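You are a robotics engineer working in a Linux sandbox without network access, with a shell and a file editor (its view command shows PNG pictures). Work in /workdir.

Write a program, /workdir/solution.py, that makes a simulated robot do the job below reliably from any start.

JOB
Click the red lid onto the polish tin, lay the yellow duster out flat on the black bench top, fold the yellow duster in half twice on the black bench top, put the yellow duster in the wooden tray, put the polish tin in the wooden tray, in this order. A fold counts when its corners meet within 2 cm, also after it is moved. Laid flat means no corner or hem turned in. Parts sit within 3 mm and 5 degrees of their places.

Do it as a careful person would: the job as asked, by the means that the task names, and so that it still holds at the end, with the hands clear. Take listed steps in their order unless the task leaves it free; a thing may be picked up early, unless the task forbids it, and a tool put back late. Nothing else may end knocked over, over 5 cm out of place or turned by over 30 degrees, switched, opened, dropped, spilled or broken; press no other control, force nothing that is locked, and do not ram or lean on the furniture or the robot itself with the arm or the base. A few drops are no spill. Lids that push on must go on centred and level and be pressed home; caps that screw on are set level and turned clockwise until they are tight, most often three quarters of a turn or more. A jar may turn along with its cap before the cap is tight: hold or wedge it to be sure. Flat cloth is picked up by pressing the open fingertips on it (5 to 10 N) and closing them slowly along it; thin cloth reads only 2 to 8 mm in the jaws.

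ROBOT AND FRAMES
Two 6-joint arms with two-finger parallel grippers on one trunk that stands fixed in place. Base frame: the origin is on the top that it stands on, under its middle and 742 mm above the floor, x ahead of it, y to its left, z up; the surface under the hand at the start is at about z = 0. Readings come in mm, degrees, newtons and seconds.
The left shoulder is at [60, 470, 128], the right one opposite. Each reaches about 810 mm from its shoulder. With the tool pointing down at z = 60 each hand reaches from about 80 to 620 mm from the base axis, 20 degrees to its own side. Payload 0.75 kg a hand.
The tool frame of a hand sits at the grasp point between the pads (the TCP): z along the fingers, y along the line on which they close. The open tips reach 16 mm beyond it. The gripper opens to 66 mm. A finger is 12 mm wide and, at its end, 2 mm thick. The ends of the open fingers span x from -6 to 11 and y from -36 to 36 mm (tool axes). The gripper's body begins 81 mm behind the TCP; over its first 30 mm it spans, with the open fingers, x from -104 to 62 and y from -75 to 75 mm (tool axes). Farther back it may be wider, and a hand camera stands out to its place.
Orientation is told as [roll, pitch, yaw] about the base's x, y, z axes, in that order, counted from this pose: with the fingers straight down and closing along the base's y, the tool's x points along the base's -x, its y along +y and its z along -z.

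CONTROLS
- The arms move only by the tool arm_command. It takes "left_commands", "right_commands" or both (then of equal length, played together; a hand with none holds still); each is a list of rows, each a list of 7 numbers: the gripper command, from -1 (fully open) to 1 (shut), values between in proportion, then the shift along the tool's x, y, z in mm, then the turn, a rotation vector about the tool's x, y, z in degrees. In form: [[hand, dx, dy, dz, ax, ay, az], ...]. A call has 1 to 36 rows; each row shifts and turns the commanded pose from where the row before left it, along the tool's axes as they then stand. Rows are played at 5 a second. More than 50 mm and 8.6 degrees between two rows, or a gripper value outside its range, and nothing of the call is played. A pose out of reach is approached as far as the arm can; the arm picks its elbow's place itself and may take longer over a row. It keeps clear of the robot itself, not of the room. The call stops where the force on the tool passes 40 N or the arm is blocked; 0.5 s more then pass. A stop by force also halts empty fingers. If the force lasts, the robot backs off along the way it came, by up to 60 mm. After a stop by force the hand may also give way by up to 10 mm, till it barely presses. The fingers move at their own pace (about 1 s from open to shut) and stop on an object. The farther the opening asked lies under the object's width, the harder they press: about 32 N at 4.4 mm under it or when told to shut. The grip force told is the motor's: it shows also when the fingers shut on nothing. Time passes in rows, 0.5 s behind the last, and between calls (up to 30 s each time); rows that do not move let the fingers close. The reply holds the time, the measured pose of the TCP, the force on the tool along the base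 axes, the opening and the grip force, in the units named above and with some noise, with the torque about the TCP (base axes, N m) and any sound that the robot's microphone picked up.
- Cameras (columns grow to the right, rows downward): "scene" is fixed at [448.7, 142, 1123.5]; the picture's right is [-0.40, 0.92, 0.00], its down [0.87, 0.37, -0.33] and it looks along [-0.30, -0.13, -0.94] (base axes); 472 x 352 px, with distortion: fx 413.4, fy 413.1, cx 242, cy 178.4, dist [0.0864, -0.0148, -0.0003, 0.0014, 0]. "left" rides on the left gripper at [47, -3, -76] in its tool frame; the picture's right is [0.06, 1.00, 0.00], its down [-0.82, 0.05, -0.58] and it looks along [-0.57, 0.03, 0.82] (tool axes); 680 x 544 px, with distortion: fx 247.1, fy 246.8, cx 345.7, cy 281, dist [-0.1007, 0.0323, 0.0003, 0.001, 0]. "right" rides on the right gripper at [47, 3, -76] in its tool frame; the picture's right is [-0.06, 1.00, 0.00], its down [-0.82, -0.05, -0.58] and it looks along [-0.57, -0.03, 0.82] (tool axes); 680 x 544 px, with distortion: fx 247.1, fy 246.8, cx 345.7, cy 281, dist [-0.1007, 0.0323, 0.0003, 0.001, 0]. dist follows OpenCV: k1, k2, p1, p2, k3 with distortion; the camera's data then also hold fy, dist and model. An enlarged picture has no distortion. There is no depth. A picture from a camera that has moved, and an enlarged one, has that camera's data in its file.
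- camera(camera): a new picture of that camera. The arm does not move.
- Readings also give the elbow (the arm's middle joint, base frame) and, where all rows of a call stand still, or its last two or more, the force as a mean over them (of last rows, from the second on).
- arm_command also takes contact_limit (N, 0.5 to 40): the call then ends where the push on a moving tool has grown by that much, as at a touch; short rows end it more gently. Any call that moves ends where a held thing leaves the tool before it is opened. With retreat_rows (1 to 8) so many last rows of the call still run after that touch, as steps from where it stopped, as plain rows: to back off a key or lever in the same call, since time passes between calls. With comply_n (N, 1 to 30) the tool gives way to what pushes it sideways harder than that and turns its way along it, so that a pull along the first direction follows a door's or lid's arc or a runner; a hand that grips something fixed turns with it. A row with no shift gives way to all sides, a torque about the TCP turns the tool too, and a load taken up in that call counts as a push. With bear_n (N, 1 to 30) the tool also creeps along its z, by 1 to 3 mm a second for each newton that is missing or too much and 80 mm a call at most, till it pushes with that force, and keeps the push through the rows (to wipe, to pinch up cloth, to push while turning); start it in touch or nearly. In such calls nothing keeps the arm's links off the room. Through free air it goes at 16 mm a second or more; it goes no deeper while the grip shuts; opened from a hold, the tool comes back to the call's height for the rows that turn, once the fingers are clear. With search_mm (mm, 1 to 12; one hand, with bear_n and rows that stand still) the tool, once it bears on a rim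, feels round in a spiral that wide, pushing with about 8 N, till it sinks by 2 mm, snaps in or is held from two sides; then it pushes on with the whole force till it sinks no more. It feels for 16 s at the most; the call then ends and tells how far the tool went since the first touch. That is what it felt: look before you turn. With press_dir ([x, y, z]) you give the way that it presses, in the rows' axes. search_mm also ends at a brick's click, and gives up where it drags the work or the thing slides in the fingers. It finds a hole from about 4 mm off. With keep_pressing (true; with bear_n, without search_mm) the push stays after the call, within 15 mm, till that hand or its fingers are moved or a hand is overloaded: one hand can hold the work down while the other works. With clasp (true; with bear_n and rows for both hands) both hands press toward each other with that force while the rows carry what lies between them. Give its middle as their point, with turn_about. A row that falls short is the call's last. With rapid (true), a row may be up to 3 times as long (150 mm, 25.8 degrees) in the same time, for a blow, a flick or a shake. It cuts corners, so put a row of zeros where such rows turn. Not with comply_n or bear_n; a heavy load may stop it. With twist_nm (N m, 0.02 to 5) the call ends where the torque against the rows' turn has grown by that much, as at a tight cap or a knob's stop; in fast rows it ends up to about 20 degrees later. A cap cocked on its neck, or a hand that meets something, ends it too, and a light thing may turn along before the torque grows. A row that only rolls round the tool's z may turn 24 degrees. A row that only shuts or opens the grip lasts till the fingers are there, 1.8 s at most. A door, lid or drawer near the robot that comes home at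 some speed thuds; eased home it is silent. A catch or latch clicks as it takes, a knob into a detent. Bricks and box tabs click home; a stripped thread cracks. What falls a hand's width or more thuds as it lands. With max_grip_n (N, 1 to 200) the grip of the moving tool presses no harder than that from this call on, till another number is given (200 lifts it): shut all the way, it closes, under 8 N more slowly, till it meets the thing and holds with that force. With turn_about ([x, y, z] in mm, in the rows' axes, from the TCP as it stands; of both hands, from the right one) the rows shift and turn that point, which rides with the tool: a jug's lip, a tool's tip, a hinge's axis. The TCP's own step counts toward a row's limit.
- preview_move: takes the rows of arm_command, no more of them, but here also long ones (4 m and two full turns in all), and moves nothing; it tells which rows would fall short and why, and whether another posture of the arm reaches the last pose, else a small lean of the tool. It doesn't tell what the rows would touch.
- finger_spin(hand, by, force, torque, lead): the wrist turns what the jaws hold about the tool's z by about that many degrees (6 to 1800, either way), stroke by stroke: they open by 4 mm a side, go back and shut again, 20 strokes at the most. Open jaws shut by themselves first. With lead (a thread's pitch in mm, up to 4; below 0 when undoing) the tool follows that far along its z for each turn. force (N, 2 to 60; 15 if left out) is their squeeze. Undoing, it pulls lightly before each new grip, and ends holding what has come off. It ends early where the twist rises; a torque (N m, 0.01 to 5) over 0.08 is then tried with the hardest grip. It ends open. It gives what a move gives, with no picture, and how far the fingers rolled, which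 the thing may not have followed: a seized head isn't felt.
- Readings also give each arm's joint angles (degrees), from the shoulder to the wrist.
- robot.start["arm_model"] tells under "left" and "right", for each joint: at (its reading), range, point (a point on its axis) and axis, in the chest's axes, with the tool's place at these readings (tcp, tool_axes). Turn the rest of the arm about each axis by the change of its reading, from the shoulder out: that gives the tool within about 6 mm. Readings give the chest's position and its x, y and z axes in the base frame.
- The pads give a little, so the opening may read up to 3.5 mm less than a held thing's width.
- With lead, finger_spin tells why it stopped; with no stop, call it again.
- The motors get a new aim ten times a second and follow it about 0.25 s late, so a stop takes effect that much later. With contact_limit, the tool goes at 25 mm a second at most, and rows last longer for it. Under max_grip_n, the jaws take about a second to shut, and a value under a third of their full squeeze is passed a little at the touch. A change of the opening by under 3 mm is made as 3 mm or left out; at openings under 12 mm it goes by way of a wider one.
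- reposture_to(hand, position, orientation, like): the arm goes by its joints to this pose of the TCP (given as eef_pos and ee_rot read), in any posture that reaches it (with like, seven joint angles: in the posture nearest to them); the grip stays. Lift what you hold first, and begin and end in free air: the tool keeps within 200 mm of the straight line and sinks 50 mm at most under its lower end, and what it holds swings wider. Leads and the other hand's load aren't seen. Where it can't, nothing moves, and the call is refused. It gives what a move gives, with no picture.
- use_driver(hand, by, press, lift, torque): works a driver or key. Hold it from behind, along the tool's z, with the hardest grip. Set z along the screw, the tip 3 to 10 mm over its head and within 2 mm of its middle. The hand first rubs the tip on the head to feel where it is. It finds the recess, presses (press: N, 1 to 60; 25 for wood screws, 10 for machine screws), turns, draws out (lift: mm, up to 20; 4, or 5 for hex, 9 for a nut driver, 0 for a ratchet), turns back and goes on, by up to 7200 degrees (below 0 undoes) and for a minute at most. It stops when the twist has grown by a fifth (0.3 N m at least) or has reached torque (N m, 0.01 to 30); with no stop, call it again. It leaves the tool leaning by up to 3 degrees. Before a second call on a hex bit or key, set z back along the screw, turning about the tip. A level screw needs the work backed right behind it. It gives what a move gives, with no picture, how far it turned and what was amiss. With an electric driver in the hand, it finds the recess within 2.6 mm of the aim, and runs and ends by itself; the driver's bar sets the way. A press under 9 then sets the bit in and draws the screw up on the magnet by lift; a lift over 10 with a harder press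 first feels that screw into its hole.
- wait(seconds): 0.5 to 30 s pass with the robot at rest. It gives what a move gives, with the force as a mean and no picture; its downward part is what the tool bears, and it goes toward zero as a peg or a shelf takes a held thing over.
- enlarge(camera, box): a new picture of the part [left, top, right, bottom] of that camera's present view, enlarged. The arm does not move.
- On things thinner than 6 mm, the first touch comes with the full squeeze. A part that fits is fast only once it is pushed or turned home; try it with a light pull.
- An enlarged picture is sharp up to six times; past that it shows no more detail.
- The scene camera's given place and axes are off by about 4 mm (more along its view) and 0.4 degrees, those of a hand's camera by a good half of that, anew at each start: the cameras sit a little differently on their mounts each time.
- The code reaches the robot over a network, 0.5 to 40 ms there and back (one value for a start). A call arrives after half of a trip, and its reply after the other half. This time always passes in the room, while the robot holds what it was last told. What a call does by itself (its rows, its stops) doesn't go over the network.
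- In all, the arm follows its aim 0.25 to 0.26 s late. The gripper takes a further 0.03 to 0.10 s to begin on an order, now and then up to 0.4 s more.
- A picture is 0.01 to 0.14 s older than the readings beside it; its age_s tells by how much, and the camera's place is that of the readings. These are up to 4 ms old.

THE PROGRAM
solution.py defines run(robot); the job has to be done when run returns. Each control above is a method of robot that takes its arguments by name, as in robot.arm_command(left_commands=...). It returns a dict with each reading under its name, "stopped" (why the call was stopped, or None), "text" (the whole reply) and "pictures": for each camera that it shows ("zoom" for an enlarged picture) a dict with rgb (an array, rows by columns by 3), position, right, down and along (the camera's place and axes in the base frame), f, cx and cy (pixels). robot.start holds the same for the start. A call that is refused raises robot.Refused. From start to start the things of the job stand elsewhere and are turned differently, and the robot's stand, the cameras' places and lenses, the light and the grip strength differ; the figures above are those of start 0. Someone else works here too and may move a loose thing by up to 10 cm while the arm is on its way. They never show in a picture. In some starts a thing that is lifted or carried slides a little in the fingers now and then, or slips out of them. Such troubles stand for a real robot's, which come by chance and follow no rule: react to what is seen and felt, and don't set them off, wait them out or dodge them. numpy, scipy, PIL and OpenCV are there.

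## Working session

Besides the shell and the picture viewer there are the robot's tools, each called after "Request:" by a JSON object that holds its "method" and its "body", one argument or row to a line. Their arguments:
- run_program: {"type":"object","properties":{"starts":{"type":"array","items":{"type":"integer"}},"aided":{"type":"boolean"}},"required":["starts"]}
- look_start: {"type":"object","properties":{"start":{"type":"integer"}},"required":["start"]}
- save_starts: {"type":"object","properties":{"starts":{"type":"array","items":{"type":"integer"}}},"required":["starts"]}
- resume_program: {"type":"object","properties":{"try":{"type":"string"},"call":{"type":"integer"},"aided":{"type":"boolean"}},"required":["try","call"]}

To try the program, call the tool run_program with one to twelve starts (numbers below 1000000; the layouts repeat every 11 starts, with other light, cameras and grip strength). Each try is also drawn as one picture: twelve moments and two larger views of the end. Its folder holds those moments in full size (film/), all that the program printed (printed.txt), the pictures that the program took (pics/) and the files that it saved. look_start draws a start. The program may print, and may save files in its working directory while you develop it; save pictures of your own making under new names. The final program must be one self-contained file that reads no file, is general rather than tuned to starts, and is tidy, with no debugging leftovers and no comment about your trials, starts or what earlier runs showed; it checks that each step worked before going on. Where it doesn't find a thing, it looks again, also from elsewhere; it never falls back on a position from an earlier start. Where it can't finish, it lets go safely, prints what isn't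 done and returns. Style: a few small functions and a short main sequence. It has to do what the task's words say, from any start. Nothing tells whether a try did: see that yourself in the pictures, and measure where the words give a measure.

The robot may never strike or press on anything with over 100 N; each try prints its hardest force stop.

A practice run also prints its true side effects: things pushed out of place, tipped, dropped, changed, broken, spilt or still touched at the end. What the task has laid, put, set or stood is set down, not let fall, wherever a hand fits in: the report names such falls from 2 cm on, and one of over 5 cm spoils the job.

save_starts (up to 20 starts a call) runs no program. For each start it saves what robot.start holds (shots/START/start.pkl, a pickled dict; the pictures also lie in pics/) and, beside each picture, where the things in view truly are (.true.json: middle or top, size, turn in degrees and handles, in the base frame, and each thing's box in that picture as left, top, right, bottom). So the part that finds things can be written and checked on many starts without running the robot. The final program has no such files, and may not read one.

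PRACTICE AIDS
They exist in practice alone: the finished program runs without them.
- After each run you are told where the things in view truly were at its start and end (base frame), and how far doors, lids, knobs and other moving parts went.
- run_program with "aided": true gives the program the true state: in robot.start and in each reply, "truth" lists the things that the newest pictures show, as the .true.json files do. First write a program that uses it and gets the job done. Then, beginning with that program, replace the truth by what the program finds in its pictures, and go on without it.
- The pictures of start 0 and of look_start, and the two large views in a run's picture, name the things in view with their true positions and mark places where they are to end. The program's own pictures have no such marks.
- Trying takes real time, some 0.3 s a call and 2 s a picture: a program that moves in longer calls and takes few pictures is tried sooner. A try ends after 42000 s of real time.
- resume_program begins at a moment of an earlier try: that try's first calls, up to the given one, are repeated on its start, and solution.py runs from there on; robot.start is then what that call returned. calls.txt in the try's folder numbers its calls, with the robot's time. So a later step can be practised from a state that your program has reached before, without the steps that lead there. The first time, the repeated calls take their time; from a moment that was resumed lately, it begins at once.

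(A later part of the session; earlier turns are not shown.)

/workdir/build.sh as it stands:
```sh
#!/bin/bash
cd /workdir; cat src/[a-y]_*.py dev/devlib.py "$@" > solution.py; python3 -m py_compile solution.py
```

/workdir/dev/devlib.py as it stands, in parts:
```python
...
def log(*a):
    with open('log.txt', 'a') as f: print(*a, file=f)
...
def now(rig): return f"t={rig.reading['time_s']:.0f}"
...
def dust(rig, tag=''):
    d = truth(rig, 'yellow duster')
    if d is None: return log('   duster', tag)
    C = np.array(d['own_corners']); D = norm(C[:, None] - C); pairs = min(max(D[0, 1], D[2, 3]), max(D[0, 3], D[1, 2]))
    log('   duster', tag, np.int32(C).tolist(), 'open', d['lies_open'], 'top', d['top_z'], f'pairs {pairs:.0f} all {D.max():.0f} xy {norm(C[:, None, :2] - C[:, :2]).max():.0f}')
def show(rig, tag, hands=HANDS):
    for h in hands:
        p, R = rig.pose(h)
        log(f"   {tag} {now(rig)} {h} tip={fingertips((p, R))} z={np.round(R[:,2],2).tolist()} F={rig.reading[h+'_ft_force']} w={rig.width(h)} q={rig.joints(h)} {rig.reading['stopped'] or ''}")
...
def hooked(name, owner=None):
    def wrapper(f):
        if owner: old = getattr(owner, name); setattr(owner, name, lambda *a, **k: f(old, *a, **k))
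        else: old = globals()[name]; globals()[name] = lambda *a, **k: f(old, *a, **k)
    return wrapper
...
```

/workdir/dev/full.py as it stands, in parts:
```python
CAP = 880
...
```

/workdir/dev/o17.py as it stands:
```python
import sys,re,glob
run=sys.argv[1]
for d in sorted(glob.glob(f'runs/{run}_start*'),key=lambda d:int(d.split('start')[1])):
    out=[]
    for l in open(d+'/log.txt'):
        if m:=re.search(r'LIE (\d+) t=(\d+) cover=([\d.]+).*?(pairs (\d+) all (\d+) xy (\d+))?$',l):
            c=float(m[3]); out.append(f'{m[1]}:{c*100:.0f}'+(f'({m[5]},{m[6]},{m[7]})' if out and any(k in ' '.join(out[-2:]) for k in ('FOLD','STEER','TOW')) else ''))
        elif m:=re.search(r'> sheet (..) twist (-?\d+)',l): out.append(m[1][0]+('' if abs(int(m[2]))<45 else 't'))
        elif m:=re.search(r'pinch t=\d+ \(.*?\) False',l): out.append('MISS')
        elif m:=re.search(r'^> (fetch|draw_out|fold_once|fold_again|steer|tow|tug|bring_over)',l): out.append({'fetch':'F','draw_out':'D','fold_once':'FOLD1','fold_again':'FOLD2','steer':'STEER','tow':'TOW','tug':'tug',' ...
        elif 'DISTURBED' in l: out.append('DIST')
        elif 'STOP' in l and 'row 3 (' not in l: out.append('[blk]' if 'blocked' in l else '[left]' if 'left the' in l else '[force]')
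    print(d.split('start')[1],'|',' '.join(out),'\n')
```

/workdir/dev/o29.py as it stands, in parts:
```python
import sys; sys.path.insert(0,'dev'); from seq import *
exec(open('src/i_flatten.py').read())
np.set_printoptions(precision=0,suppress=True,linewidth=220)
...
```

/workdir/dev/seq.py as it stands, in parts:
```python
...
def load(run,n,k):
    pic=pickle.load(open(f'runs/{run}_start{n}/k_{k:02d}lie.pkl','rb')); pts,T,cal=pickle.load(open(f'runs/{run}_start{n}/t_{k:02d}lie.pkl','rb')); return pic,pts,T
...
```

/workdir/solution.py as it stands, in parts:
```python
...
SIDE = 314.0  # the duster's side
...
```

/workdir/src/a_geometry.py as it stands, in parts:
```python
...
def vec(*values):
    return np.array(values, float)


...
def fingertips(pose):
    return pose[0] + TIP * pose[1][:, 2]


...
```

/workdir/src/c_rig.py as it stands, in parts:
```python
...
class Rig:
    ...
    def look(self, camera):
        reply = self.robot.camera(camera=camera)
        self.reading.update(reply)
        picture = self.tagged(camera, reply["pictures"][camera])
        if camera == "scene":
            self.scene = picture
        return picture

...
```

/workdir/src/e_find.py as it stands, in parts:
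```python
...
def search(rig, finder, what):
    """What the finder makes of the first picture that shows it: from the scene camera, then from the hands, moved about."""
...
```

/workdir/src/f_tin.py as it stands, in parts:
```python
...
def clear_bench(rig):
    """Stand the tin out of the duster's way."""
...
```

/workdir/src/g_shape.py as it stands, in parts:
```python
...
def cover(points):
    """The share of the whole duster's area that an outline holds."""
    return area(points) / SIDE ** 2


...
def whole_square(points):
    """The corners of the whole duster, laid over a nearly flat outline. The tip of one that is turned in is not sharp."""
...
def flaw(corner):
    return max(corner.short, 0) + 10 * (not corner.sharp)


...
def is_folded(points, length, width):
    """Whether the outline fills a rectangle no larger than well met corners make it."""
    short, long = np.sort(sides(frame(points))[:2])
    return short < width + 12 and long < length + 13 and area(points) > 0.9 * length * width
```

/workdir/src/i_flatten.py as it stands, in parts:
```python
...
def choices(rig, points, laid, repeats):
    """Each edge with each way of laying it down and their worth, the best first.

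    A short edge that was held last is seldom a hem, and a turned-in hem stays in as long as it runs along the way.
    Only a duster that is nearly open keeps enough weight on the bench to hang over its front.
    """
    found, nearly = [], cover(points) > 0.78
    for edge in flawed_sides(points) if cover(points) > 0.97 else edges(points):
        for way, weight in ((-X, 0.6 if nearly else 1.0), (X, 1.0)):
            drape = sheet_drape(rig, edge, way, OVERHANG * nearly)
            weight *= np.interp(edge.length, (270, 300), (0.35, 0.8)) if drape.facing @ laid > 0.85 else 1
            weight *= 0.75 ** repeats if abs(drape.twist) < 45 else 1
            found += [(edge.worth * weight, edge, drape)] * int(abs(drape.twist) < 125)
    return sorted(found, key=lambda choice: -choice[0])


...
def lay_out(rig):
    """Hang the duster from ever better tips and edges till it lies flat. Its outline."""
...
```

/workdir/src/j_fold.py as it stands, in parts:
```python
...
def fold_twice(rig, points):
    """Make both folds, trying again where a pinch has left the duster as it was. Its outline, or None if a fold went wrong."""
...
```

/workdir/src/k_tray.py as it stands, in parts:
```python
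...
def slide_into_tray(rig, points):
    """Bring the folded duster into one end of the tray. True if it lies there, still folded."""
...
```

```bash
cd /workdir; python3 dev/o17.py 038 | cut -c1-700; cat > dev/o30.py <<'EOF'
import sys; sys.path.insert(0,'dev'); from seq import *
np.set_printoptions(precision=0,suppress=True,linewidth=220)
def fl(d,k,s):
    pts=pickle.load(open(f'{d}/t_{k:02d}lie.pkl','rb'))[0]
    if cover(pts)<0.9: return None
    sq=whole_square(pts); return np.array([flaw(max(sq,key=lambda c:c.out@vec(x,y*s,0))) for x,y in ((-1,-1),(-1,1),(1,-1),(1,1))])
out=[]
for run in sys.argv[1:]:
  for d in sorted(glob.glob(f'runs/{run}_start*')):
    n=int(d.split('start')[1]); s=1 if n%11==7 else -1; ev=[]
    for l in open(d+'/log.txt'):
        if m:=re.search(r'LIE (\d+) t=(\d+) cover=([\d.]+)',l): ev.append(('L',int(m[1]),float(m[3])))
        elif m:=re.search(r'> sheet (..) twist (-?\d+)',l): ev.append(('S',m[1],int(m[2])*-s))
        elif l.startswith('> tug'): ev.append(('T',))
        elif l.startswith('> '): ev.append(('O',))
    for i,e in enumerate(ev):
        if e[0]=='S' and ev[i-1][0]=='L' and ev[i-1][2]>0.85 and i+1<len(ev) and ev[i+1][0]=='L':
            j=i+1
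            while j+2<len(ev) and ev[j+1][0]=='T' and ev[j+2][0]=='L': j+=2
            if ev[j][2]!=ev[i-1][2]: out.append((e[1],round(e[2]/90),n,ev[i-1][2],fl(d,ev[i-1][1],s),ev[j][2],fl(d,ev[j][1],s)))
print('flaws: rear-far rear-near front-far front-near')
for o in sorted(out,key=lambda o:o[:2]): print(*o)
EOF
python3 dev/o30.py 038 043
```

```text
0 | 1:23 2:22 F 3:27 + DIST 4:28 + DIST 5:28 - 6:45 D 7:41 - 8:66 +t 9:78 - 10:99 FOLD1 11:49(15,315,315) FOLD2 12:26(10,16,16) STEER 13:25(9,16,16) TOW 14:29(39,46,46) 15:29(39,46,46) 16:28 F 17:14 +t 18:20 D 19:30 D MISS 20:30 D 21:42 +t 22:55 - DIST 23:57 - 24:70 +t 25:55 -t 26:72 + MISS 27:73 + 28:70 - 29:77 -t MISS 30:76 -t 31:68 -t DIST 32:70 -t 33:69 + 

1 | 1:19 2:19 F 3:31 - 4:69 + 5:47 -t MISS 6:48 -t 7:74 -t 8:84 + MISS 9:88 + 10:89 - 11:96 -t 12:93 + MISS 13:93 - 14:95 -t 15:91 -t 16:93 -t MISS 17:93 -t 18:76 + MISS 19:87 -t 20:86 -t MISS 21:86 -t 22:75 + DIST 23:72 -t MISS 24:77 -t 25:92 -t MISS 26:92 + 27:92 - 28:89 -t 29:88 -t 

2 | 1:22 2:22 F 3:43 - 4:53 +t 5:44 D MISS 6:46 + 7:50 D 8:36 - 9:26 D 10:26 - 11:25 D 12:39 + 13:40 -t 14:70 -t MISS 15:68 -t MISS 16:70 -t 17:89 -t 18:81 -t 19:89 + 20:90 -t MISS 21:92 -t MISS 22:88 - 23:89 -t 24:93 + MISS 25:94 -t 26:95 + MISS 27:92 -t 28:87 -t 29:86 -t 

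3 | 1:17 2:17 F 3:22 D 4:55 +t 5:60 +t 6:74 - 7:100 -t 8:93 -t 9:98 FOLD1 10:48(12,314,314) FOLD2 11:26(11,19,19) STEER 12:25(10,17,17) TOW 13:25(27,42,42) 14:25(27,42,42) 15:25 F 16:26 17:25 F 18:26 19:25 F 20:26 21:25 F 22:26 23:25 F 24:26 25:25 F 26:26 27:25 F [force] 28:26 29:25 F 30:26 31:25 F 32:26 33:25 F 34:26 35:25 F 36:26 37:25 F 38:36 - 39:57 -t 40:53 + 41:94 - 42:97 -t 43:92 -t 44:94 -t 45:98 -t MISS 46:94 + 47:97 -t MISS 48:95 -t 

4 | 1:18 2:17 F 3:23 D 4:41 - 5:54 +t 6:71 - MISS 7:72 - 8:73 + 9:82 -t 10:87 + 11:93 - MISS 12:94 - MISS 13:95 - MISS 14:94 - MISS 15:92 - 16:94 -t 17:93 -t 18:98 -t 19:95 -t MISS 20:96 -t 21:91 -t 22:74 + 23:73 - 24:78 -t 25:92 + MISS 26:91 -t 27:93 + 28:99 -t 29:98 + MISS 

5 | 1:20 2:20 F 3:29 D 4:41 + 5:59 -t 6:95 -t MISS 7:95 -t MISS 8:96 -t 9:77 + 10:79 - MISS 11:81 - 12:74 -t 13:73 -t 14:80 -t 15:95 + 16:97 -t 17:96 + 18:98 -t MISS 19:95 + 20:95 - MISS 21:96 - MISS 22:94 - MISS 23:92 -t 24:67 -t 25:82 -t MISS 26:88 -t [blk] 27:93 + 28:87 -t 29:89 -t 30:88 + 

6 | 1:18 2:17 F 3:22 - DIST 4:24 - 5:28 D 6:23 + MISS 7:22 +t 8:26 D 9:24 D 10:40 + 11:49 +t 12:63 -t MISS 13:64 -t 14:93 + 15:97 -t 16:95 -t MISS 17:93 + 18:91 - 19:90 -t 20:90 + MISS 21:93 + 22:92 - 23:96 -t 24:92 -t 25:96 -t 26:95 + 27:95 - 28:92 -t 29:92 -t 30:96 -t MISS 

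7 | 1:23 2:22 F 3:24 - 4:22 D 5:37 - 6:44 -t [force] 7:46 -t 8:93 + MISS 9:94 -t MISS 10:91 + 11:91 -t 12:92 + 13:91 +t 14:85 - 15:88 -t MISS 16:89 -t [blk] 17:91 -t 18:80 + 19:90 - 20:94 -t MISS 21:90 -t 22:77 + 23:82 -t 24:76 + MISS 25:82 - 26:79 -t 27:76 + 28:76 - 

8 | 1:19 2:18 F 3:38 - 4:63 +t MISS 5:63 +t MISS 6:62 +t 7:90 - MISS 8:95 - 9:91 + 10:96 -t 11:95 + MISS 12:96 -t 13:89 -t MISS 14:90 -t 15:85 -t 16:96 + 17:91 - MISS 18:93 - 19:91 -t 20:90 + MISS 21:92 + 22:84 - 23:87 + MISS 24:92 -t 25:93 -t 26:85 + 27:84 - 28:96 -t 29:94 + 

9 | 1:18 2:18 F 3:33 - 4:53 + 5:72 -t 6:64 + 7:95 -t 8:81 -t 9:82 -t 10:93 + MISS 11:90 -t 12:84 + 13:92 -t MISS 14:91 -t 15:84 + MISS 16:89 + 17:88 -t 18:94 -t 19:90 + 20:92 -t 21:91 -t 22:88 + 23:89 -t 24:75 + 25:74 - MISS 26:78 - MISS 27:78 - MISS 

10 | 1:21 2:20 F 3:32 + 4:49 - 5:66 -t 6:86 + [left] 7:40 D 8:40 -t 9:44 -t 10:98 FOLD1 11:49(29,312,312) FOLD2 12:38(155,213,213) 13:38(155,213,213) - 14:30 D 15:33 - MISS 16:36 - 17:80 -t 18:82 -t 19:93 + 20:94 -t 21:97 -t 22:94 + 23:96 -t 24:90 -t 25:86 + 26:94 -t 27:90 + MISS 28:94 -t 

16 | 1:19 2:19 F 3:29 - 4:31 + 5:71 - MISS 6:72 +t 7:44 D 8:26 - MISS 9:29 + 10:30 D 11:29 -t 12:28 D 13:33 - 14:38 D 15:48 - 16:58 -t 17:79 - 18:80 -t 19:78 + 20:87 -t 21:88 + 22:95 -t 23:95 -t 24:89 -t 25:90 + 26:95 - 27:96 -t 28:43 D 29:28 + 

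flaws: rear-far rear-near front-far front-near
*x -1 100 0.944 [ 2. 12. 59. 43.] 0.998 [5. 0. 5. 7.]
*x -1 100 0.967 [ 5. 13.  6. 54.] 0.999 [ 0. 24.  6.  4.]
*x -1 100 0.999 [ 0. 24.  6.  4.] 0.997 [30.  0.  2.  6.]
*x -1 101 1.008 [ 0. 22.  9.  7.] 1.006 [23.  0.  3. 11.]
*x -1 102 0.981 [37.  4.  4. 20.] 0.998 [26. 14.  4.  6.]
*x -1 102 0.998 [ 0.  8. 38.  5.] 1.017 [5. 0. 3. 4.]
*x -1 104 0.867 None 0.986 [ 0. 44.  5.  7.]
*x -1 104 0.986 [ 0. 44.  5.  7.] 0.992 [45.  0.  2.  6.]
*x -1 104 0.994 [44.  0.  8. 11.] 0.991 [ 0. 46.  5.  7.]
*x -1 105 0.872 None 1.002 [ 0. 20.  5.  6.]
*x -1 106 0.983 [ 2.  9.  3. 38.] 0.999 [1. 3. 4. 0.]
*x -1 106 0.968 [ 9.  4. 18. 30.] 1.002 [1. 5. 7. 1.]
*x -1 107 0.881 None 0.996 [3. 2. 7. 3.]
*x -1 108 0.898 None 0.979 [24.  0.  4. 36.]
*x -1 108 0.979 [24.  0.  4. 36.] 1.001 [0. 6. 4. 3.]
*x -1 117 0.891 None 0.958 [ 6.  5.  0. 30.]
*x -1 117 0.958 [ 6.  5.  0. 30.] 0.99 [ 0. 35. 29.  9.]
*x -1 117 0.99 [ 0. 35. 29.  9.] 0.96 [ 0. 32. 62. 10.]
*x -1 117 0.96 [ 0. 32. 62. 10.] 0.984 [ 4.  1.  0. 54.]
*x -1 117 0.984 [ 4.  1.  0. 54.] 1.009 [0. 6. 5. 2.]
*x 0 100 0.997 [30.  0.  2.  6.] 1.0 [24.  0.  5. 11.]
*x 0 101 1.006 [23.  0.  3. 11.] 1.011 [22.  0.  6.  9.]
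*x 0 101 1.011 [22.  0.  6.  9.] 0.982 [20.  6.  7.  0.]
*x 0 103 0.911 [44. 35. 17. 26.] 0.991 [ 7.  4.  6. 21.]
*x 0 104 0.992 [45.  0.  2.  6.] 0.993 [44.  0.  8. 10.]
*x 0 104 0.993 [44.  0.  8. 10.] 0.994 [44.  0.  8. 11.]
*x 0 104 0.991 [46.  3.  2. 10.] 1.005 [5. 2. 3. 4.]
*x 0 105 0.935 [26.  5. 20.  3.] 1.009 [1. 4. 8. 1.]
*x 0 106 0.875 None 0.968 [ 9.  4. 18. 30.]
*x 0 108 0.951 [ 0. 52. 12.  6.] 0.977 [ 0. 45. 11. 10.]
*x 0 110 0.861 None 1.0 [3. 3. 5. 5.]
+x -1 7 0.911 [ 7. 22. 62. 42.] 0.852 None
+x 0 1 0.882 None 0.887 None
+x 0 1 0.932 [19. 22. 10. 13.] 0.933 [17. 11. 11. 29.]
+x 0 1 0.919 [49. 16. 43. 27.] 0.917 [34. 10. 17. 60.]
+x 0 10 0.858 None 0.4 None
+x 0 10 0.931 [46. 27. 35.  6.] 0.936 [10. 18. 10. 35.]
+x 0 10 0.944 [16. 36. 15.  5.] 0.958 [ 8. 21. 28. 14.]
+x 0 10 0.859 None 0.942 [ 3. 24. 34. 38.]
+x 0 10 0.897 None 0.938 [51. 18.  9. 42.]
+x 0 16 0.88 None 0.949 [ 7. 34. 13.  5.]
+x 0 16 0.899 None 0.95 [30.  7. 45. 20.]
+x 0 2 0.893 None 0.903 [ 4. 55. 54. 28.]
+x 0 2 0.932 [35. 32.  9. 12.] 0.94 [32. 14. 14. 24.]
+x 0 2 0.949 [ 6. 37. 16.  6.] 0.925 [11. 30. 33. 12.]
+x 0 3 0.942 [35. 13.  6.  6.] 0.967 [18.  5.  3. 47.]
+x 0 4 0.87 None 0.932 [31.  5. 23. 55.]
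+x 0 4 0.925 [26. 51.  8. 17.] 0.909 [19. 55. 17. 42.]
+x 0 4 0.933 [18. 52. 18.  7.] 0.986 [ 6. 16.  7. 14.]
+x 0 5 0.946 [46. 56. 12.  6.] 0.971 [ 6. 42. 17. 11.]
+x 0 5 0.956 [28. 41.  9.  6.] 0.978 [20.  7.  0. 43.]
+x 0 5 0.949 [38. 11.  7. 15.] 0.946 [22.  7. 27. 55.]
+x 0 5 0.929 [17. 57. 36.  8.] 0.871 None
+x 0 6 0.934 [49. 47. 14.  4.] 0.967 [ 7. 43. 10. 15.]
+x 0 6 0.932 [60. 12.  9. 14.] 0.912 [26.  9. 52. 45.]
+x 0 6 0.901 [42. 62. 14.  9.] 0.927 [42. 50. 22. 11.]
+x 0 6 0.927 [42. 50. 22. 11.] 0.921 [16. 21. 48. 32.]
+x 0 6 0.947 [57. 22.  7. 12.] 0.946 [28.  8. 46. 24.]
+x 0 7 0.926 [18. 54.  8.  5.] 0.937 [12. 53. 12. 16.]
+x 0 7 0.907 [28. 54. 20. 14.] 0.908 [21. 39. 39. 54.]
+x 0 7 0.925 [17. 50. 56.  3.] 0.911 [ 7. 22. 62. 42.]
+x 0 8 0.913 [38.  4. 17. 23.] 0.965 [18.  5.  3. 30.]
+x 0 8 0.951 [25. 28. 14.  5.] 0.956 [14. 17. 27. 13.]
+x 0 8 0.955 [37. 15.  7. 13.] 0.914 [45. 15. 46. 24.]
+x 0 8 0.9 [29. 53. 51. 11.] 0.924 [23. 59. 50. 13.]
+x 0 8 0.924 [23. 59. 50. 13.] 0.839 None
+x 0 8 0.87 None 0.925 [18. 50. 27. 21.]
+x 0 9 0.928 [55. 53. 13.  7.] 0.899 None
+x 0 9 0.886 None 0.883 None
+x 0 9 0.904 [12. 63. 23. 11.] 0.921 [ 7. 53. 54. 48.]
+x 0 9 0.878 None 0.891 None
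-x -1 9 0.891 None 0.75 None
-x 0 1 0.887 None 0.955 [19. 19. 16.  8.]
-x 0 1 0.933 [17. 11. 11. 29.] 0.946 [49. 13.  6. 13.]
-x 0 1 0.917 [34. 10. 17. 60.] 0.891 None
-x 0 16 0.95 [30.  7. 45. 20.] 0.964 [33. 23.  8. 11.]
-x 0 2 0.882 None 0.891 None
-x 0 3 0.942 [ 2.  5. 22. 57.] 0.969 [45. 12. 11.  4.]
-x 0 4 0.932 [31.  5. 23. 55.] 0.943 [51.  6. 17. 52.]
-x 0 4 0.943 [51.  6. 17. 52.] 0.953 [37.  5. 16. 51.]
-x 0 4 0.953 [37.  5. 16. 51.] 0.938 [49.  5. 16. 52.]
-x 0 4 0.938 [49.  5. 16. 52.] 0.922 [48.  4. 17. 56.]
-x 0 4 0.922 [48.  4. 17. 56.] 0.944 [63.  9.  7. 13.]
-x 0 5 0.946 [22.  7. 27. 55.] 0.957 [30.  7. 20. 40.]
-x 0 5 0.957 [30.  7. 20. 40.] 0.939 [39.  6. 22. 16.]
-x 0 5 0.939 [39.  6. 22. 16.] 0.92 [75.  4. 22. 17.]
-x 0 6 0.912 [26.  9. 52. 45.] 0.905 [56. 10. 13. 18.]
-x 0 6 0.921 [16. 21. 48. 32.] 0.958 [31. 24. 11. 10.]
-x 0 6 0.946 [28.  8. 46. 24.] 0.917 [54. 22. 10. 18.]
-x 0 7 0.852 None 0.88 None
-x 0 7 0.903 [24.  9. 64. 37.] 0.941 [58. 44. 10. 20.]
-x 0 8 0.903 [14.  9. 50. 22.] 0.948 [18. 13.  9. 18.]
-x 0 8 0.948 [18. 13.  9. 18.] 0.913 [38.  4. 17. 23.]
-x 0 8 0.914 [45. 15. 46. 24.] 0.933 [47. 22. 49. 15.]
-x 0 8 0.933 [47. 22. 49. 15.] 0.911 [52. 59. 11. 47.]
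-x 1 1 0.955 [19. 19. 16.  8.] 0.932 [19. 22. 10. 13.]
-x 1 1 0.946 [49. 13.  6. 13.] 0.912 [ 6. 54. 16. 10.]
-x 1 1 0.912 [ 6. 54. 16. 10.] 0.926 [22. 43.  8. 30.]
-x 1 1 0.926 [61. 40. 10. 28.] 0.763 None
-x 1 1 0.872 None 0.863 None
-x 1 1 0.863 None 0.862 None
-x 1 1 0.862 None 0.746 None
-x 1 1 0.918 [34. 22.  7. 31.] 0.919 [49. 16. 43. 27.]
-x 1 1 0.891 None 0.878 None
-x 1 10 0.936 [10. 18. 10. 35.] 0.969 [17. 18. 10. 12.]
-x 1 10 0.969 [17. 18. 10. 12.] 0.944 [16. 36. 15.  5.]
-x 1 10 0.958 [ 8. 21. 28. 14.] 0.895 None
-x 1 10 0.895 None 0.859 None
-x 1 10 0.942 [ 3. 24. 34. 38.] 0.897 None
-x 1 16 0.872 None 0.88 None
-x 1 16 0.949 [ 7. 34. 13.  5.] 0.951 [18. 34.  6. 26.]
-x 1 16 0.951 [18. 34.  6. 26.] 0.893 None
-x 1 16 0.893 None 0.899 None
-x 1 16 0.964 [33. 23.  8. 11.] 0.428 None
-x 1 2 0.886 None 0.808 None
-x 1 2 0.903 [ 4. 55. 54. 28.] 0.924 [ 4. 33. 38. 20.]
-x 1 2 0.924 [ 4. 33. 38. 20.] 0.882 None
-x 1 2 0.891 None 0.932 [35. 32.  9. 12.]
-x 1 2 0.94 [32. 14. 14. 24.] 0.949 [ 6. 37. 16.  6.]
-x 1 2 0.925 [11. 30. 33. 12.] 0.867 None
-x 1 2 0.867 None 0.86 None
-x 1 3 0.997 [ 5. 15.  4.  1.] 0.933 [ 0. 24. 12. 10.]
-x 1 3 0.933 [ 0. 24. 12. 10.] 0.984 [13.  8.  4.  6.]
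-x 1 3 0.969 [45. 12. 11.  4.] 0.918 [26. 71.  7. 13.]
-x 1 3 0.918 [26. 71.  7. 13.] 0.943 [ 8. 42. 11.  5.]
-x 1 3 0.943 [ 8. 42. 11.  5.] 0.982 [14. 15.  5.  3.]
-x 1 3 0.982 [14. 15.  5.  3.] 0.942 [35. 13.  6.  6.]
-x 1 3 0.967 [18.  5.  3. 47.] 0.946 [30.  8.  7. 37.]
-x 1 4 0.944 [63.  9.  7. 13.] 0.927 [ 6. 64. 14.  8.]
-x 1 4 0.927 [ 6. 64. 14.  8.] 0.975 [17. 39.  5. 14.]
-x 1 4 0.975 [17. 39.  5. 14.] 0.951 [11. 28. 18.  7.]
-x 1 4 0.951 [11. 28. 18.  7.] 0.964 [ 8. 16. 27.  6.]
-x 1 4 0.964 [ 8. 16. 27.  6.] 0.91 [66. 23.  7. 50.]
-x 1 4 0.91 [66. 23.  7. 50.] 0.74 None
-x 1 4 0.909 [19. 55. 17. 42.] 0.933 [18. 52. 18.  7.]
-x 1 4 0.986 [ 6. 16.  7. 14.] 0.982 [17. 24.  7. 12.]
-x 1 5 0.95 [ 4. 62.  9.  3.] 0.952 [10. 35. 23.  1.]
-x 1 5 0.952 [10. 35. 23.  1.] 0.955 [10. 32. 23.  3.]
-x 1 5 0.955 [10. 32. 23.  3.] 0.773 None
-x 1 5 0.971 [ 6. 42. 17. 11.] 0.956 [28. 41.  9.  6.]
-x 1 5 0.978 [20.  7.  0. 43.] 0.949 [38. 11.  7. 15.]
-x 1 5 0.92 [75.  4. 22. 17.] 0.667 None
-x 1 5 0.878 None 0.929 [17. 57. 36.  8.]
-x 1 5 0.871 None 0.889 None
-x 1 5 0.889 None 0.875 None
-x 1 6 0.967 [ 7. 43. 10. 15.] 0.951 [17. 31.  9. 13.]
-x 1 6 0.951 [17. 31.  9. 13.] 0.932 [60. 12.  9. 14.]
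-x 1 6 0.905 [56. 10. 13. 18.] 0.901 [42. 62. 14.  9.]
-x 1 6 0.958 [31. 24. 11. 10.] 0.921 [15. 46. 11. 23.]
-x 1 6 0.921 [15. 46. 11. 23.] 0.964 [14. 19. 15.  8.]
-x 1 6 0.964 [14. 19. 15.  8.] 0.947 [57. 22.  7. 12.]
-x 1 6 0.917 [54. 22. 10. 18.] 0.92 [ 6. 72. 15.  2.]
-x 1 6 0.92 [ 6. 72. 15.  2.] 0.96 [23. 36.  7. 31.]
-x 1 7 0.937 [12. 53. 12. 16.] 0.907 [28. 54. 20. 14.]
-x 1 7 0.908 [21. 39. 39. 54.] 0.925 [17. 50. 56.  3.]
-x 1 7 0.88 None 0.892 None
-x 1 7 0.892 None 0.914 [18. 59. 56. 16.]
-x 1 7 0.914 [18. 59. 56. 16.] 0.804 None
-x 1 7 0.941 [58. 44. 10. 20.] 0.905 [67. 45. 16. 22.]
-x 1 7 0.905 [67. 45. 16. 22.] 0.769 None
-x 1 8 0.965 [18.  5.  3. 30.] 0.951 [25. 28. 14.  5.]
-x 1 8 0.956 [14. 17. 27. 13.] 0.887 None
-x 1 8 0.887 None 0.904 [48. 23. 11. 51.]
-x 1 8 0.904 [48. 23. 11. 51.] 0.854 None
-x 1 8 0.854 None 0.955 [37. 15.  7. 13.]
-x 1 8 0.911 [52. 59. 11. 47.] 0.9 [29. 53. 51. 11.]
-x 1 8 0.925 [18. 50. 27. 21.] 0.927 [38. 15.  9. 49.]
-x 1 8 0.927 [38. 15.  9. 49.] 0.849 None
-x 1 8 0.957 [13. 32. 15.  6.] 0.943 [30. 25.  6. 17.]
-x 1 9 0.954 [14. 26. 50. 18.] 0.806 None
-x 1 9 0.899 None 0.841 None
-x 1 9 0.922 [16. 18. 33. 18.] 0.913 [24. 19. 35. 15.]
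-x 1 9 0.913 [24. 19. 35. 15.] 0.837 None
-x 1 9 0.883 None 0.94 [51. 10. 12. 34.]
-x 1 9 0.94 [51. 10. 12. 34.] 0.904 [12. 63. 23. 11.]
-x 1 9 0.921 [ 7. 53. 54. 48.] 0.912 [53. 25.  9. 53.]
-x 1 9 0.912 [53. 25.  9. 53.] 0.878 None
```

```bash
cd /workdir; python3 - <<'EOF'
import sys; sys.path.insert(0,'dev'); from ed import *
sub('src/i_flatten.py','(-X, 0.6 if nearly else 1.0)','(-X, 0.3 if nearly else 1.0)')
EOF
cat > dev/e24.py <<'EOF'
def is_packet(points): return is_folded(points, SIDE / 2 + 7, SIDE / 2 + 2) or is_folded(points, SIDE / 2 + 4, SIDE / 2 - 4) or is_folded(points, SIDE / 2, SIDE / 2)
def pack_duster(rig):
    clear_bench(rig)
    while True:
        packet = fold_twice(rig, lay_out(rig))
        if packet is not None and slide_into_tray(rig, packet):
            log('DONE', now(rig))
            if rig.reading['time_s'] > CAP - 300: return
STEPS = (STEPS[0], (STEPS[1][0], pack_duster))
@hooked('move', Rig)
def _(old, rig, paths, pace=45.0, **k):
    out = old(rig, paths, pace, **k)
    if pace == 16 and len(paths) == 1: rig.look('scene'); show(rig, 'towed', paths); dust(rig, 'towed')
    return out
@hooked('tug')
def _(old, rig, pulls):
    log('   pulls', {h: (fingertips(p)[:2], w[:2]) for h, (p, w) in pulls.items()}); old(rig, pulls)
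EOF
./build.sh dev/full.py; for n in 0 7 3; do python3 dev/fake.py $n 2>&1 | tail -8; done; ./build.sh dev/full.py dev/e24.py; python3 dev/fake.py 1 2>&1 | tail -4
```

```text
tray [218. 226.   0.] 6 berth [337.3 -28.9   0. ]
time 242 calls 140 left 1
tray [ 242. -250.    0.] -6 berth [361.3   4.9   0. ]
time 250 calls 141 left 1
tray [ 74. 214.   0.] 4 berth [260.1 -39.6   0. ]
time 244 calls 140 left 1
  File "/workdir/dev/fake.py", line 46, in survey
    park(rig,rest=2); f.thick=3 if len(seq)>5 else 55; log('survey',now(rig),len(seq)); return seq.pop(0)
                                                                                               ~~~~~~~^^^
IndexError: pop from empty list
```

Request:
{"method": "run_program", "body": {
  "starts": [100,101,102,103,104,105,106,107,108,109,110,117],
  "aided": true
}}

```text
start 100: the program ran to its end; ended at 893 s after 614 calls; force stops 0; side effects: none; picture: runs/044_start100/film.png
truly, at the start (base frame, mm): polish tin middle [333.0, -314.0, 18.0], turned 115.0 degrees; polish tin lid middle [255.0, -461.0, 7.0], turned 87.0 degrees; yellow duster middle [-141.0, -60.0, 23.0], its own corners [[-80.0, -84.0, 1.0], [-99.0, 50.0, 2.0], [-107.0, -101.0, 10.0], [-190.0, -172.0, 1.0]], 22% lying open; black bench top top [90.0, 0.0, 0.0], turned 90.0 degrees; wooden tray top [145.0, 232.0, 6.0], turned 97.0 degrees; wooden tray middle [145.0, 232.0, 14.0], turned 97.0 degrees
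truly, at the end (base frame, mm): polish tin middle [280.0, -535.0, 18.0], turned 85.0 degrees; polish tin lid middle [280.0, -535.0, 33.0], turned 79.0 degrees; yellow duster middle [141.0, -188.0, 8.0], its own corners [[132.0, -357.0, 7.0], [118.0, -333.0, 27.0], [212.0, -64.0, 1.0], [222.0, -105.0, 6.0]], 36% lying open; black bench top top [90.0, 0.0, 0.0], turned 90.0 degrees; wooden tray top [145.0, 232.0, 6.0], turned 97.0 degrees; wooden tray middle [145.0, 232.0, 14.0], turned 97.0 degrees
Stopped, as time is up: the duster is not folded and in the tray

start 101: the program ran to its end; ended at 891 s after 619 calls; force stops 0; side effects: none; picture: runs/044_start101/film.png
truly, at the start (base frame, mm): polish tin middle [290.0, -128.0, 18.0], turned 77.0 degrees; polish tin lid middle [280.0, -231.0, 7.0], turned 141.0 degrees; yellow duster middle [-142.0, -60.0, 20.0], its own corners [[-95.0, -93.0, 1.0], [-82.0, 39.0, 2.0], [-134.0, -115.0, 33.0], [-145.0, -174.0, 1.0]], 24% lying open; black bench top top [90.0, 0.0, 0.0], turned 90.0 degrees; wooden tray top [203.0, 213.0, 6.0], turned 86.0 degrees; wooden tray middle [203.0, 213.0, 14.0], turned 86.0 degrees
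truly, at the end (base frame, mm): polish tin middle [277.0, -538.0, 18.0], turned 21.0 degrees; polish tin lid middle [277.0, -538.0, 33.0], turned 94.0 degrees; yellow duster middle [308.0, -198.0, 9.0], its own corners [[355.0, -282.0, 1.0], [171.0, -213.0, 1.0], [368.0, 3.0, 6.0], [366.0, -188.0, 1.0]], 45% lying open; black bench top top [90.0, 0.0, 0.0], turned 90.0 degrees; wooden tray top [197.0, 214.0, 6.0], turned 85.0 degrees; wooden tray middle [197.0, 214.0, 14.0], turned 85.0 degrees
Stopped, as time is up: the duster is not folded and in the tray

start 102: the program ran to its end; ended at 293 s after 288 calls; force stops 0; side effects: none; picture: runs/044_start102/film.png
truly, at the start (base frame, mm): polish tin middle [287.0, -219.0, 18.0], turned -111.0 degrees; polish tin lid middle [325.0, -465.0, 7.0], turned -121.0 degrees; yellow duster middle [-170.0, -111.0, 25.0], its own corners [[-115.0, -114.0, 1.0], [-190.0, -9.0, 2.0], [-115.0, -146.0, 24.0], [-171.0, -222.0, 1.0]], 18% lying open; black bench top top [90.0, -100.0, 0.0], turned 90.0 degrees; wooden tray top [78.0, 219.0, 6.0], turned 95.0 degrees; wooden tray middle [78.0, 219.0, 14.0], turned 95.0 degrees
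truly, at the end (base frame, mm): polish tin middle [297.0, -209.0, 18.0], turned -109.0 degrees; polish tin lid middle [250.0, -313.0, 7.0], turned 129.0 degrees; yellow duster middle [-170.0, -111.0, 25.0], its own corners [[-115.0, -114.0, 1.0], [-190.0, -9.0, 2.0], [-115.0, -146.0, 24.0], [-171.0, -222.0, 1.0]], 18% lying open; black bench top top [90.0, -100.0, 0.0], turned 90.0 degrees; wooden tray top [78.0, 219.0, 6.0], turned 95.0 degrees; wooden tray middle [78.0, 219.0, 14.0], turned 95.0 degrees
Stopped, as the lid has not clicked: the lid is not on the tin; the duster is not folded and in the tray

start 103: the program ran to its end; ended at 906 s after 650 calls; force stops 0; side effects: none; picture: runs/044_start103/film.png
truly, at the start (base frame, mm): polish tin middle [315.0, -193.0, 18.0], turned 44.0 degrees; polish tin lid middle [216.0, -525.0, 7.0], turned -7.0 degrees; yellow duster middle [-140.0, -101.0, 24.0], its own corners [[-86.0, -123.0, 1.0], [-107.0, 2.0, 2.0], [-109.0, -140.0, 25.0], [-179.0, -208.0, 1.0]], 19% lying open; black bench top top [90.0, -100.0, 0.0], turned 90.0 degrees; wooden tray top [213.0, 179.0, 6.0], turned 85.0 degrees; wooden tray middle [213.0, 179.0, 14.0], turned 85.0 degrees
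truly, at the end (base frame, mm): polish tin middle [281.0, -542.0, 18.0], turned -5.0 degrees; polish tin lid middle [281.0, -542.0, 33.0], turned 11.0 degrees; yellow duster middle [250.0, -139.0, 8.0], its own corners [[168.0, -296.0, 5.0], [382.0, -172.0, 12.0], [393.0, -19.0, 1.0], [119.0, -28.0, 1.0]], 67% lying open; black bench top top [90.0, -100.0, 0.0], turned 90.0 degrees; wooden tray top [213.0, 179.0, 6.0], turned 85.0 degrees; wooden tray middle [213.0, 179.0, 14.0], turned 85.0 degrees
Stopped, as time is up: the duster is not folded and in the tray

start 104: the program ran to its end; ended at 906 s after 689 calls; force stops 0; side effects: none; picture: runs/044_start104/film.png
truly, at the start (base frame, mm): polish tin middle [343.0, -540.0, 18.0], turned 112.0 degrees; polish tin lid middle [269.0, -383.0, 7.0], turned -113.0 degrees; yellow duster middle [-134.0, -170.0, 24.0], its own corners [[-75.0, -199.0, 1.0], [-100.0, -77.0, 2.0], [-114.0, -216.0, 42.0], [-145.0, -284.0, 1.0]], 21% lying open; black bench top top [90.0, -100.0, 0.0], turned 90.0 degrees; wooden tray top [188.0, 238.0, 6.0], turned 107.0 degrees; wooden tray middle [188.0, 238.0, 14.0], turned 107.0 degrees
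truly, at the end (base frame, mm): polish tin middle [344.0, -540.0, 18.0], turned 112.0 degrees; polish tin lid middle [344.0, -540.0, 33.0], turned -150.0 degrees; yellow duster middle [228.0, -116.0, 6.0], its own corners [[104.0, -264.0, 12.0], [380.0, -253.0, 9.0], [351.0, -54.0, 1.0], [127.0, -24.0, 1.0]], 78% lying open; black bench top top [90.0, -100.0, 0.0], turned 90.0 degrees; wooden tray top [188.0, 238.0, 6.0], turned 107.0 degrees; wooden tray middle [188.0, 238.0, 14.0], turned 107.0 degrees
Stopped, as time is up: the duster is not folded and in the tray

start 105: the program ran to its end; ended at 789 s after 605 calls; force stops 0; side effects: none; picture: runs/044_start105/film.png
truly, at the start (base frame, mm): polish tin middle [251.0, -212.0, 18.0], turned 168.0 degrees; polish tin lid middle [300.0, -333.0, 7.0], turned -88.0 degrees; yellow duster middle [-196.0, -110.0, 25.0], its own corners [[-164.0, -148.0, 1.0], [-145.0, -19.0, 2.0], [-147.0, -116.0, 59.0], [-212.0, -218.0, 7.0]], 18% lying open; black bench top top [90.0, -100.0, 0.0], turned 90.0 degrees; wooden tray top [73.0, 220.0, 6.0], turned 91.0 degrees
truly, at the end (base frame, mm): polish tin middle [283.0, -542.0, 18.0], turned 114.0 degrees; polish tin lid middle [283.0, -542.0, 33.0], turned -119.0 degrees; yellow duster middle [106.0, 211.0, 11.0], its own corners [[170.0, 126.0, 7.0], [162.0, 122.0, 7.0], [159.0, 119.0, 7.0], [169.0, 133.0, 11.0]], 26% lying open; black bench top top [90.0, -100.0, 0.0], turned 90.0 degrees; wooden tray top [73.0, 220.0, 6.0], turned 91.0 degrees; wooden tray middle [73.0, 220.0, 14.0], turned 91.0 degrees

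start 106: the program ran to its end; ended at 898 s after 671 calls; force stops 0; side effects: none; picture: runs/044_start106/film.png
truly, at the start (base frame, mm): polish tin middle [100.0, 133.0, 18.0], turned 92.0 degrees; polish tin lid middle [64.0, 254.0, 7.0], turned 35.0 degrees; yellow duster middle [487.0, 30.0, 22.0], its own corners [[431.0, 61.0, 1.0], [433.0, -67.0, 2.0], [540.0, 110.0, 29.0], [514.0, 144.0, 1.0]], 23% lying open; black bench top top [260.0, -50.0, 0.0], turned -90.0 degrees; wooden tray top [235.0, -248.0, 6.0], turned -97.0 degrees; wooden tray middle [235.0, -248.0, 14.0], turned -97.0 degrees
truly, at the end (base frame, mm): polish tin middle [281.0, 540.0, 18.0], turned 174.0 degrees; polish tin lid middle [281.0, 540.0, 33.0], turned 124.0 degrees; yellow duster middle [207.0, 173.0, 4.0], its own corners [[56.0, 332.0, 1.0], [302.0, 251.0, 3.0], [298.0, 26.0, 16.0], [75.0, 23.0, 10.0]], 82% lying open; black bench top top [260.0, -50.0, 0.0], turned -90.0 degrees; wooden tray top [235.0, -248.0, 6.0], turned -97.0 degrees; wooden tray middle [235.0, -248.0, 14.0], turned -97.0 degrees
Stopped, as time is up: the duster is not folded and in the tray

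start 107: the program ran to its end; ended at 800 s after 575 calls; force stops 0; side effects: none; picture: runs/044_start107/film.png
truly, at the start (base frame, mm): polish tin middle [338.0, -382.0, 18.0], turned -163.0 degrees; polish tin lid middle [314.0, -189.0, 7.0], turned -130.0 degrees; yellow duster middle [-141.0, -80.0, 25.0], its own corners [[-93.0, -109.0, 1.0], [-103.0, 23.0, 2.0], [-108.0, -115.0, 35.0], [-178.0, -186.0, 1.0]], 20% lying open; black bench top top [90.0, 0.0, 0.0], turned 90.0 degrees; wooden tray top [132.0, 213.0, 6.0], turned 95.0 degrees; wooden tray middle [132.0, 213.0, 14.0], turned 95.0 degrees
truly, at the end (base frame, mm): polish tin middle [282.0, -540.0, 18.0], turned 179.0 degrees; polish tin lid middle [282.0, -540.0, 33.0], turned -179.0 degrees; yellow duster middle [163.0, 228.0, 14.0], its own corners [[232.0, 156.0, 7.0], [247.0, 157.0, 7.0], [226.0, 143.0, 16.0], [242.0, 181.0, 7.0]], 26% lying open; black bench top top [90.0, 0.0, 0.0], turned 90.0 degrees; wooden tray top [132.0, 213.0, 6.0], turned 95.0 degrees; wooden tray middle [132.0, 213.0, 14.0], turned 95.0 degrees

start 108: the program ran to its end; ended at 940 s after 681 calls; force stops 0; side effects: none; picture: runs/044_start108/film.png
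truly, at the start (base frame, mm): polish tin middle [309.0, -303.0, 18.0], turned 141.0 degrees; polish tin lid middle [295.0, -422.0, 7.0], turned -18.0 degrees; yellow duster middle [-132.0, -77.0, 25.0], its own corners [[-83.0, -110.0, 1.0], [-99.0, 26.0, 2.0], [-110.0, -138.0, 14.0], [-179.0, -189.0, 1.0]], 20% lying open; black bench top top [90.0, 0.0, 0.0], turned 90.0 degrees; wooden tray top [206.0, 222.0, 6.0], turned 104.0 degrees; wooden tray middle [206.0, 222.0, 14.0], turned 104.0 degrees
truly, at the end (base frame, mm): polish tin middle [281.0, -540.0, 18.0], turned 106.0 degrees; polish tin lid middle [281.0, -540.0, 33.0], turned -32.0 degrees; yellow duster middle [257.0, -73.0, 6.0], its own corners [[338.0, -155.0, 11.0], [329.0, -140.0, 10.0], [335.0, -120.0, 1.0], [335.0, -127.0, 11.0]], 28% lying open; black bench top top [90.0, 0.0, 0.0], turned 90.0 degrees; wooden tray top [206.0, 222.0, 6.0], turned 104.0 degrees; wooden tray middle [206.0, 222.0, 14.0], turned 104.0 degrees
Stopped, as time is up: the duster is not folded and in the tray

start 109: the program ran to its end; ended at 912 s after 645 calls; force stops 0; side effects: none; picture: runs/044_start109/film.png
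truly, at the start (base frame, mm): polish tin middle [343.0, -267.0, 18.0], turned 96.0 degrees; polish tin lid middle [268.0, -511.0, 7.0], turned 130.0 degrees; yellow duster middle [-189.0, -143.0, 22.0], its own corners [[-142.0, -154.0, 1.0], [-171.0, -23.0, 1.0], [-146.0, -175.0, 12.0], [-155.0, -261.0, 1.0]], 23% lying open; black bench top top [90.0, -100.0, 0.0], turned 90.0 degrees; wooden tray top [189.0, 247.0, 6.0], turned 99.0 degrees; wooden tray middle [189.0, 247.0, 14.0], turned 99.0 degrees
truly, at the end (base frame, mm): polish tin middle [274.0, -540.0, 18.0], turned 60.0 degrees; polish tin lid middle [274.0, -540.0, 33.0], turned 147.0 degrees; yellow duster middle [313.0, -304.0, 14.0], its own corners [[274.0, -464.0, 4.0], [212.0, -307.0, 1.0], [245.0, -229.0, 8.0], [310.0, -302.0, 15.0]], 35% lying open; black bench top top [90.0, -100.0, 0.0], turned 90.0 degrees; wooden tray top [189.0, 247.0, 6.0], turned 99.0 degrees; wooden tray middle [189.0, 247.0, 14.0], turned 99.0 degrees
Stopped, as time is up: the duster is not folded and in the tray

start 110: the program ran to its end; ended at 617 s after 450 calls; force stops 0; side effects: none; picture: runs/044_start110/film.png
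truly, at the start (base frame, mm): polish tin middle [277.0, -281.0, 18.0], turned 155.0 degrees; polish tin lid middle [351.0, -390.0, 7.0], turned 147.0 degrees; yellow duster middle [-152.0, -170.0, 23.0], its own corners [[-109.0, -198.0, 1.0], [-106.0, -56.0, 2.0], [-104.0, -203.0, 45.0], [-201.0, -278.0, 1.0]], 23% lying open; black bench top top [90.0, -100.0, 0.0], turned 90.0 degrees; wooden tray top [218.0, 224.0, 6.0], turned 96.0 degrees; wooden tray middle [218.0, 224.0, 14.0], turned 96.0 degrees
truly, at the end (base frame, mm): polish tin middle [285.0, -537.0, 18.0], turned 112.0 degrees; polish tin lid middle [285.0, -537.0, 33.0], turned 129.0 degrees; yellow duster middle [183.0, 228.0, 11.0], its own corners [[267.0, 163.0, 7.0], [240.0, 164.0, 22.0], [268.0, 170.0, 10.0], [268.0, 168.0, 8.0]], 26% lying open; black bench top top [90.0, -100.0, 0.0], turned 90.0 degrees; wooden tray top [218.0, 224.0, 6.0], turned 96.0 degrees; wooden tray middle [218.0, 224.0, 14.0], turned 96.0 degrees

start 117: the program ran to its end; ended at 905 s after 640 calls; force stops 0; side effects: none; picture: runs/044_start117/film.png
truly, at the start (base frame, mm): polish tin middle [100.0, 133.0, 18.0], turned 92.0 degrees; polish tin lid middle [64.0, 254.0, 7.0], turned 35.0 degrees; yellow duster middle [487.0, 30.0, 22.0], its own corners [[431.0, 61.0, 1.0], [433.0, -67.0, 2.0], [540.0, 110.0, 29.0], [514.0, 144.0, 1.0]], 23% lying open; black bench top top [260.0, -50.0, 0.0], turned -90.0 degrees; wooden tray top [235.0, -248.0, 6.0], turned -97.0 degrees; wooden tray middle [235.0, -248.0, 14.0], turned -97.0 degrees
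truly, at the end (base frame, mm): polish tin middle [279.0, 539.0, 18.0], turned 171.0 degrees; polish tin lid middle [279.0, 539.0, 33.0], turned 125.0 degrees; yellow duster middle [321.0, 165.0, 2.0], its own corners [[155.0, 311.0, 1.0], [198.0, 21.0, 18.0], [491.0, 32.0, 1.0], [463.0, 314.0, 1.0]], 96% lying open; black bench top top [260.0, -50.0, 0.0], turned -90.0 degrees; wooden tray top [235.0, -248.0, 6.0], turned -97.0 degrees; wooden tray middle [235.0, -248.0, 14.0], turned -97.0 degrees
Stopped, as time is up: the duster is not folded and in the tray
```

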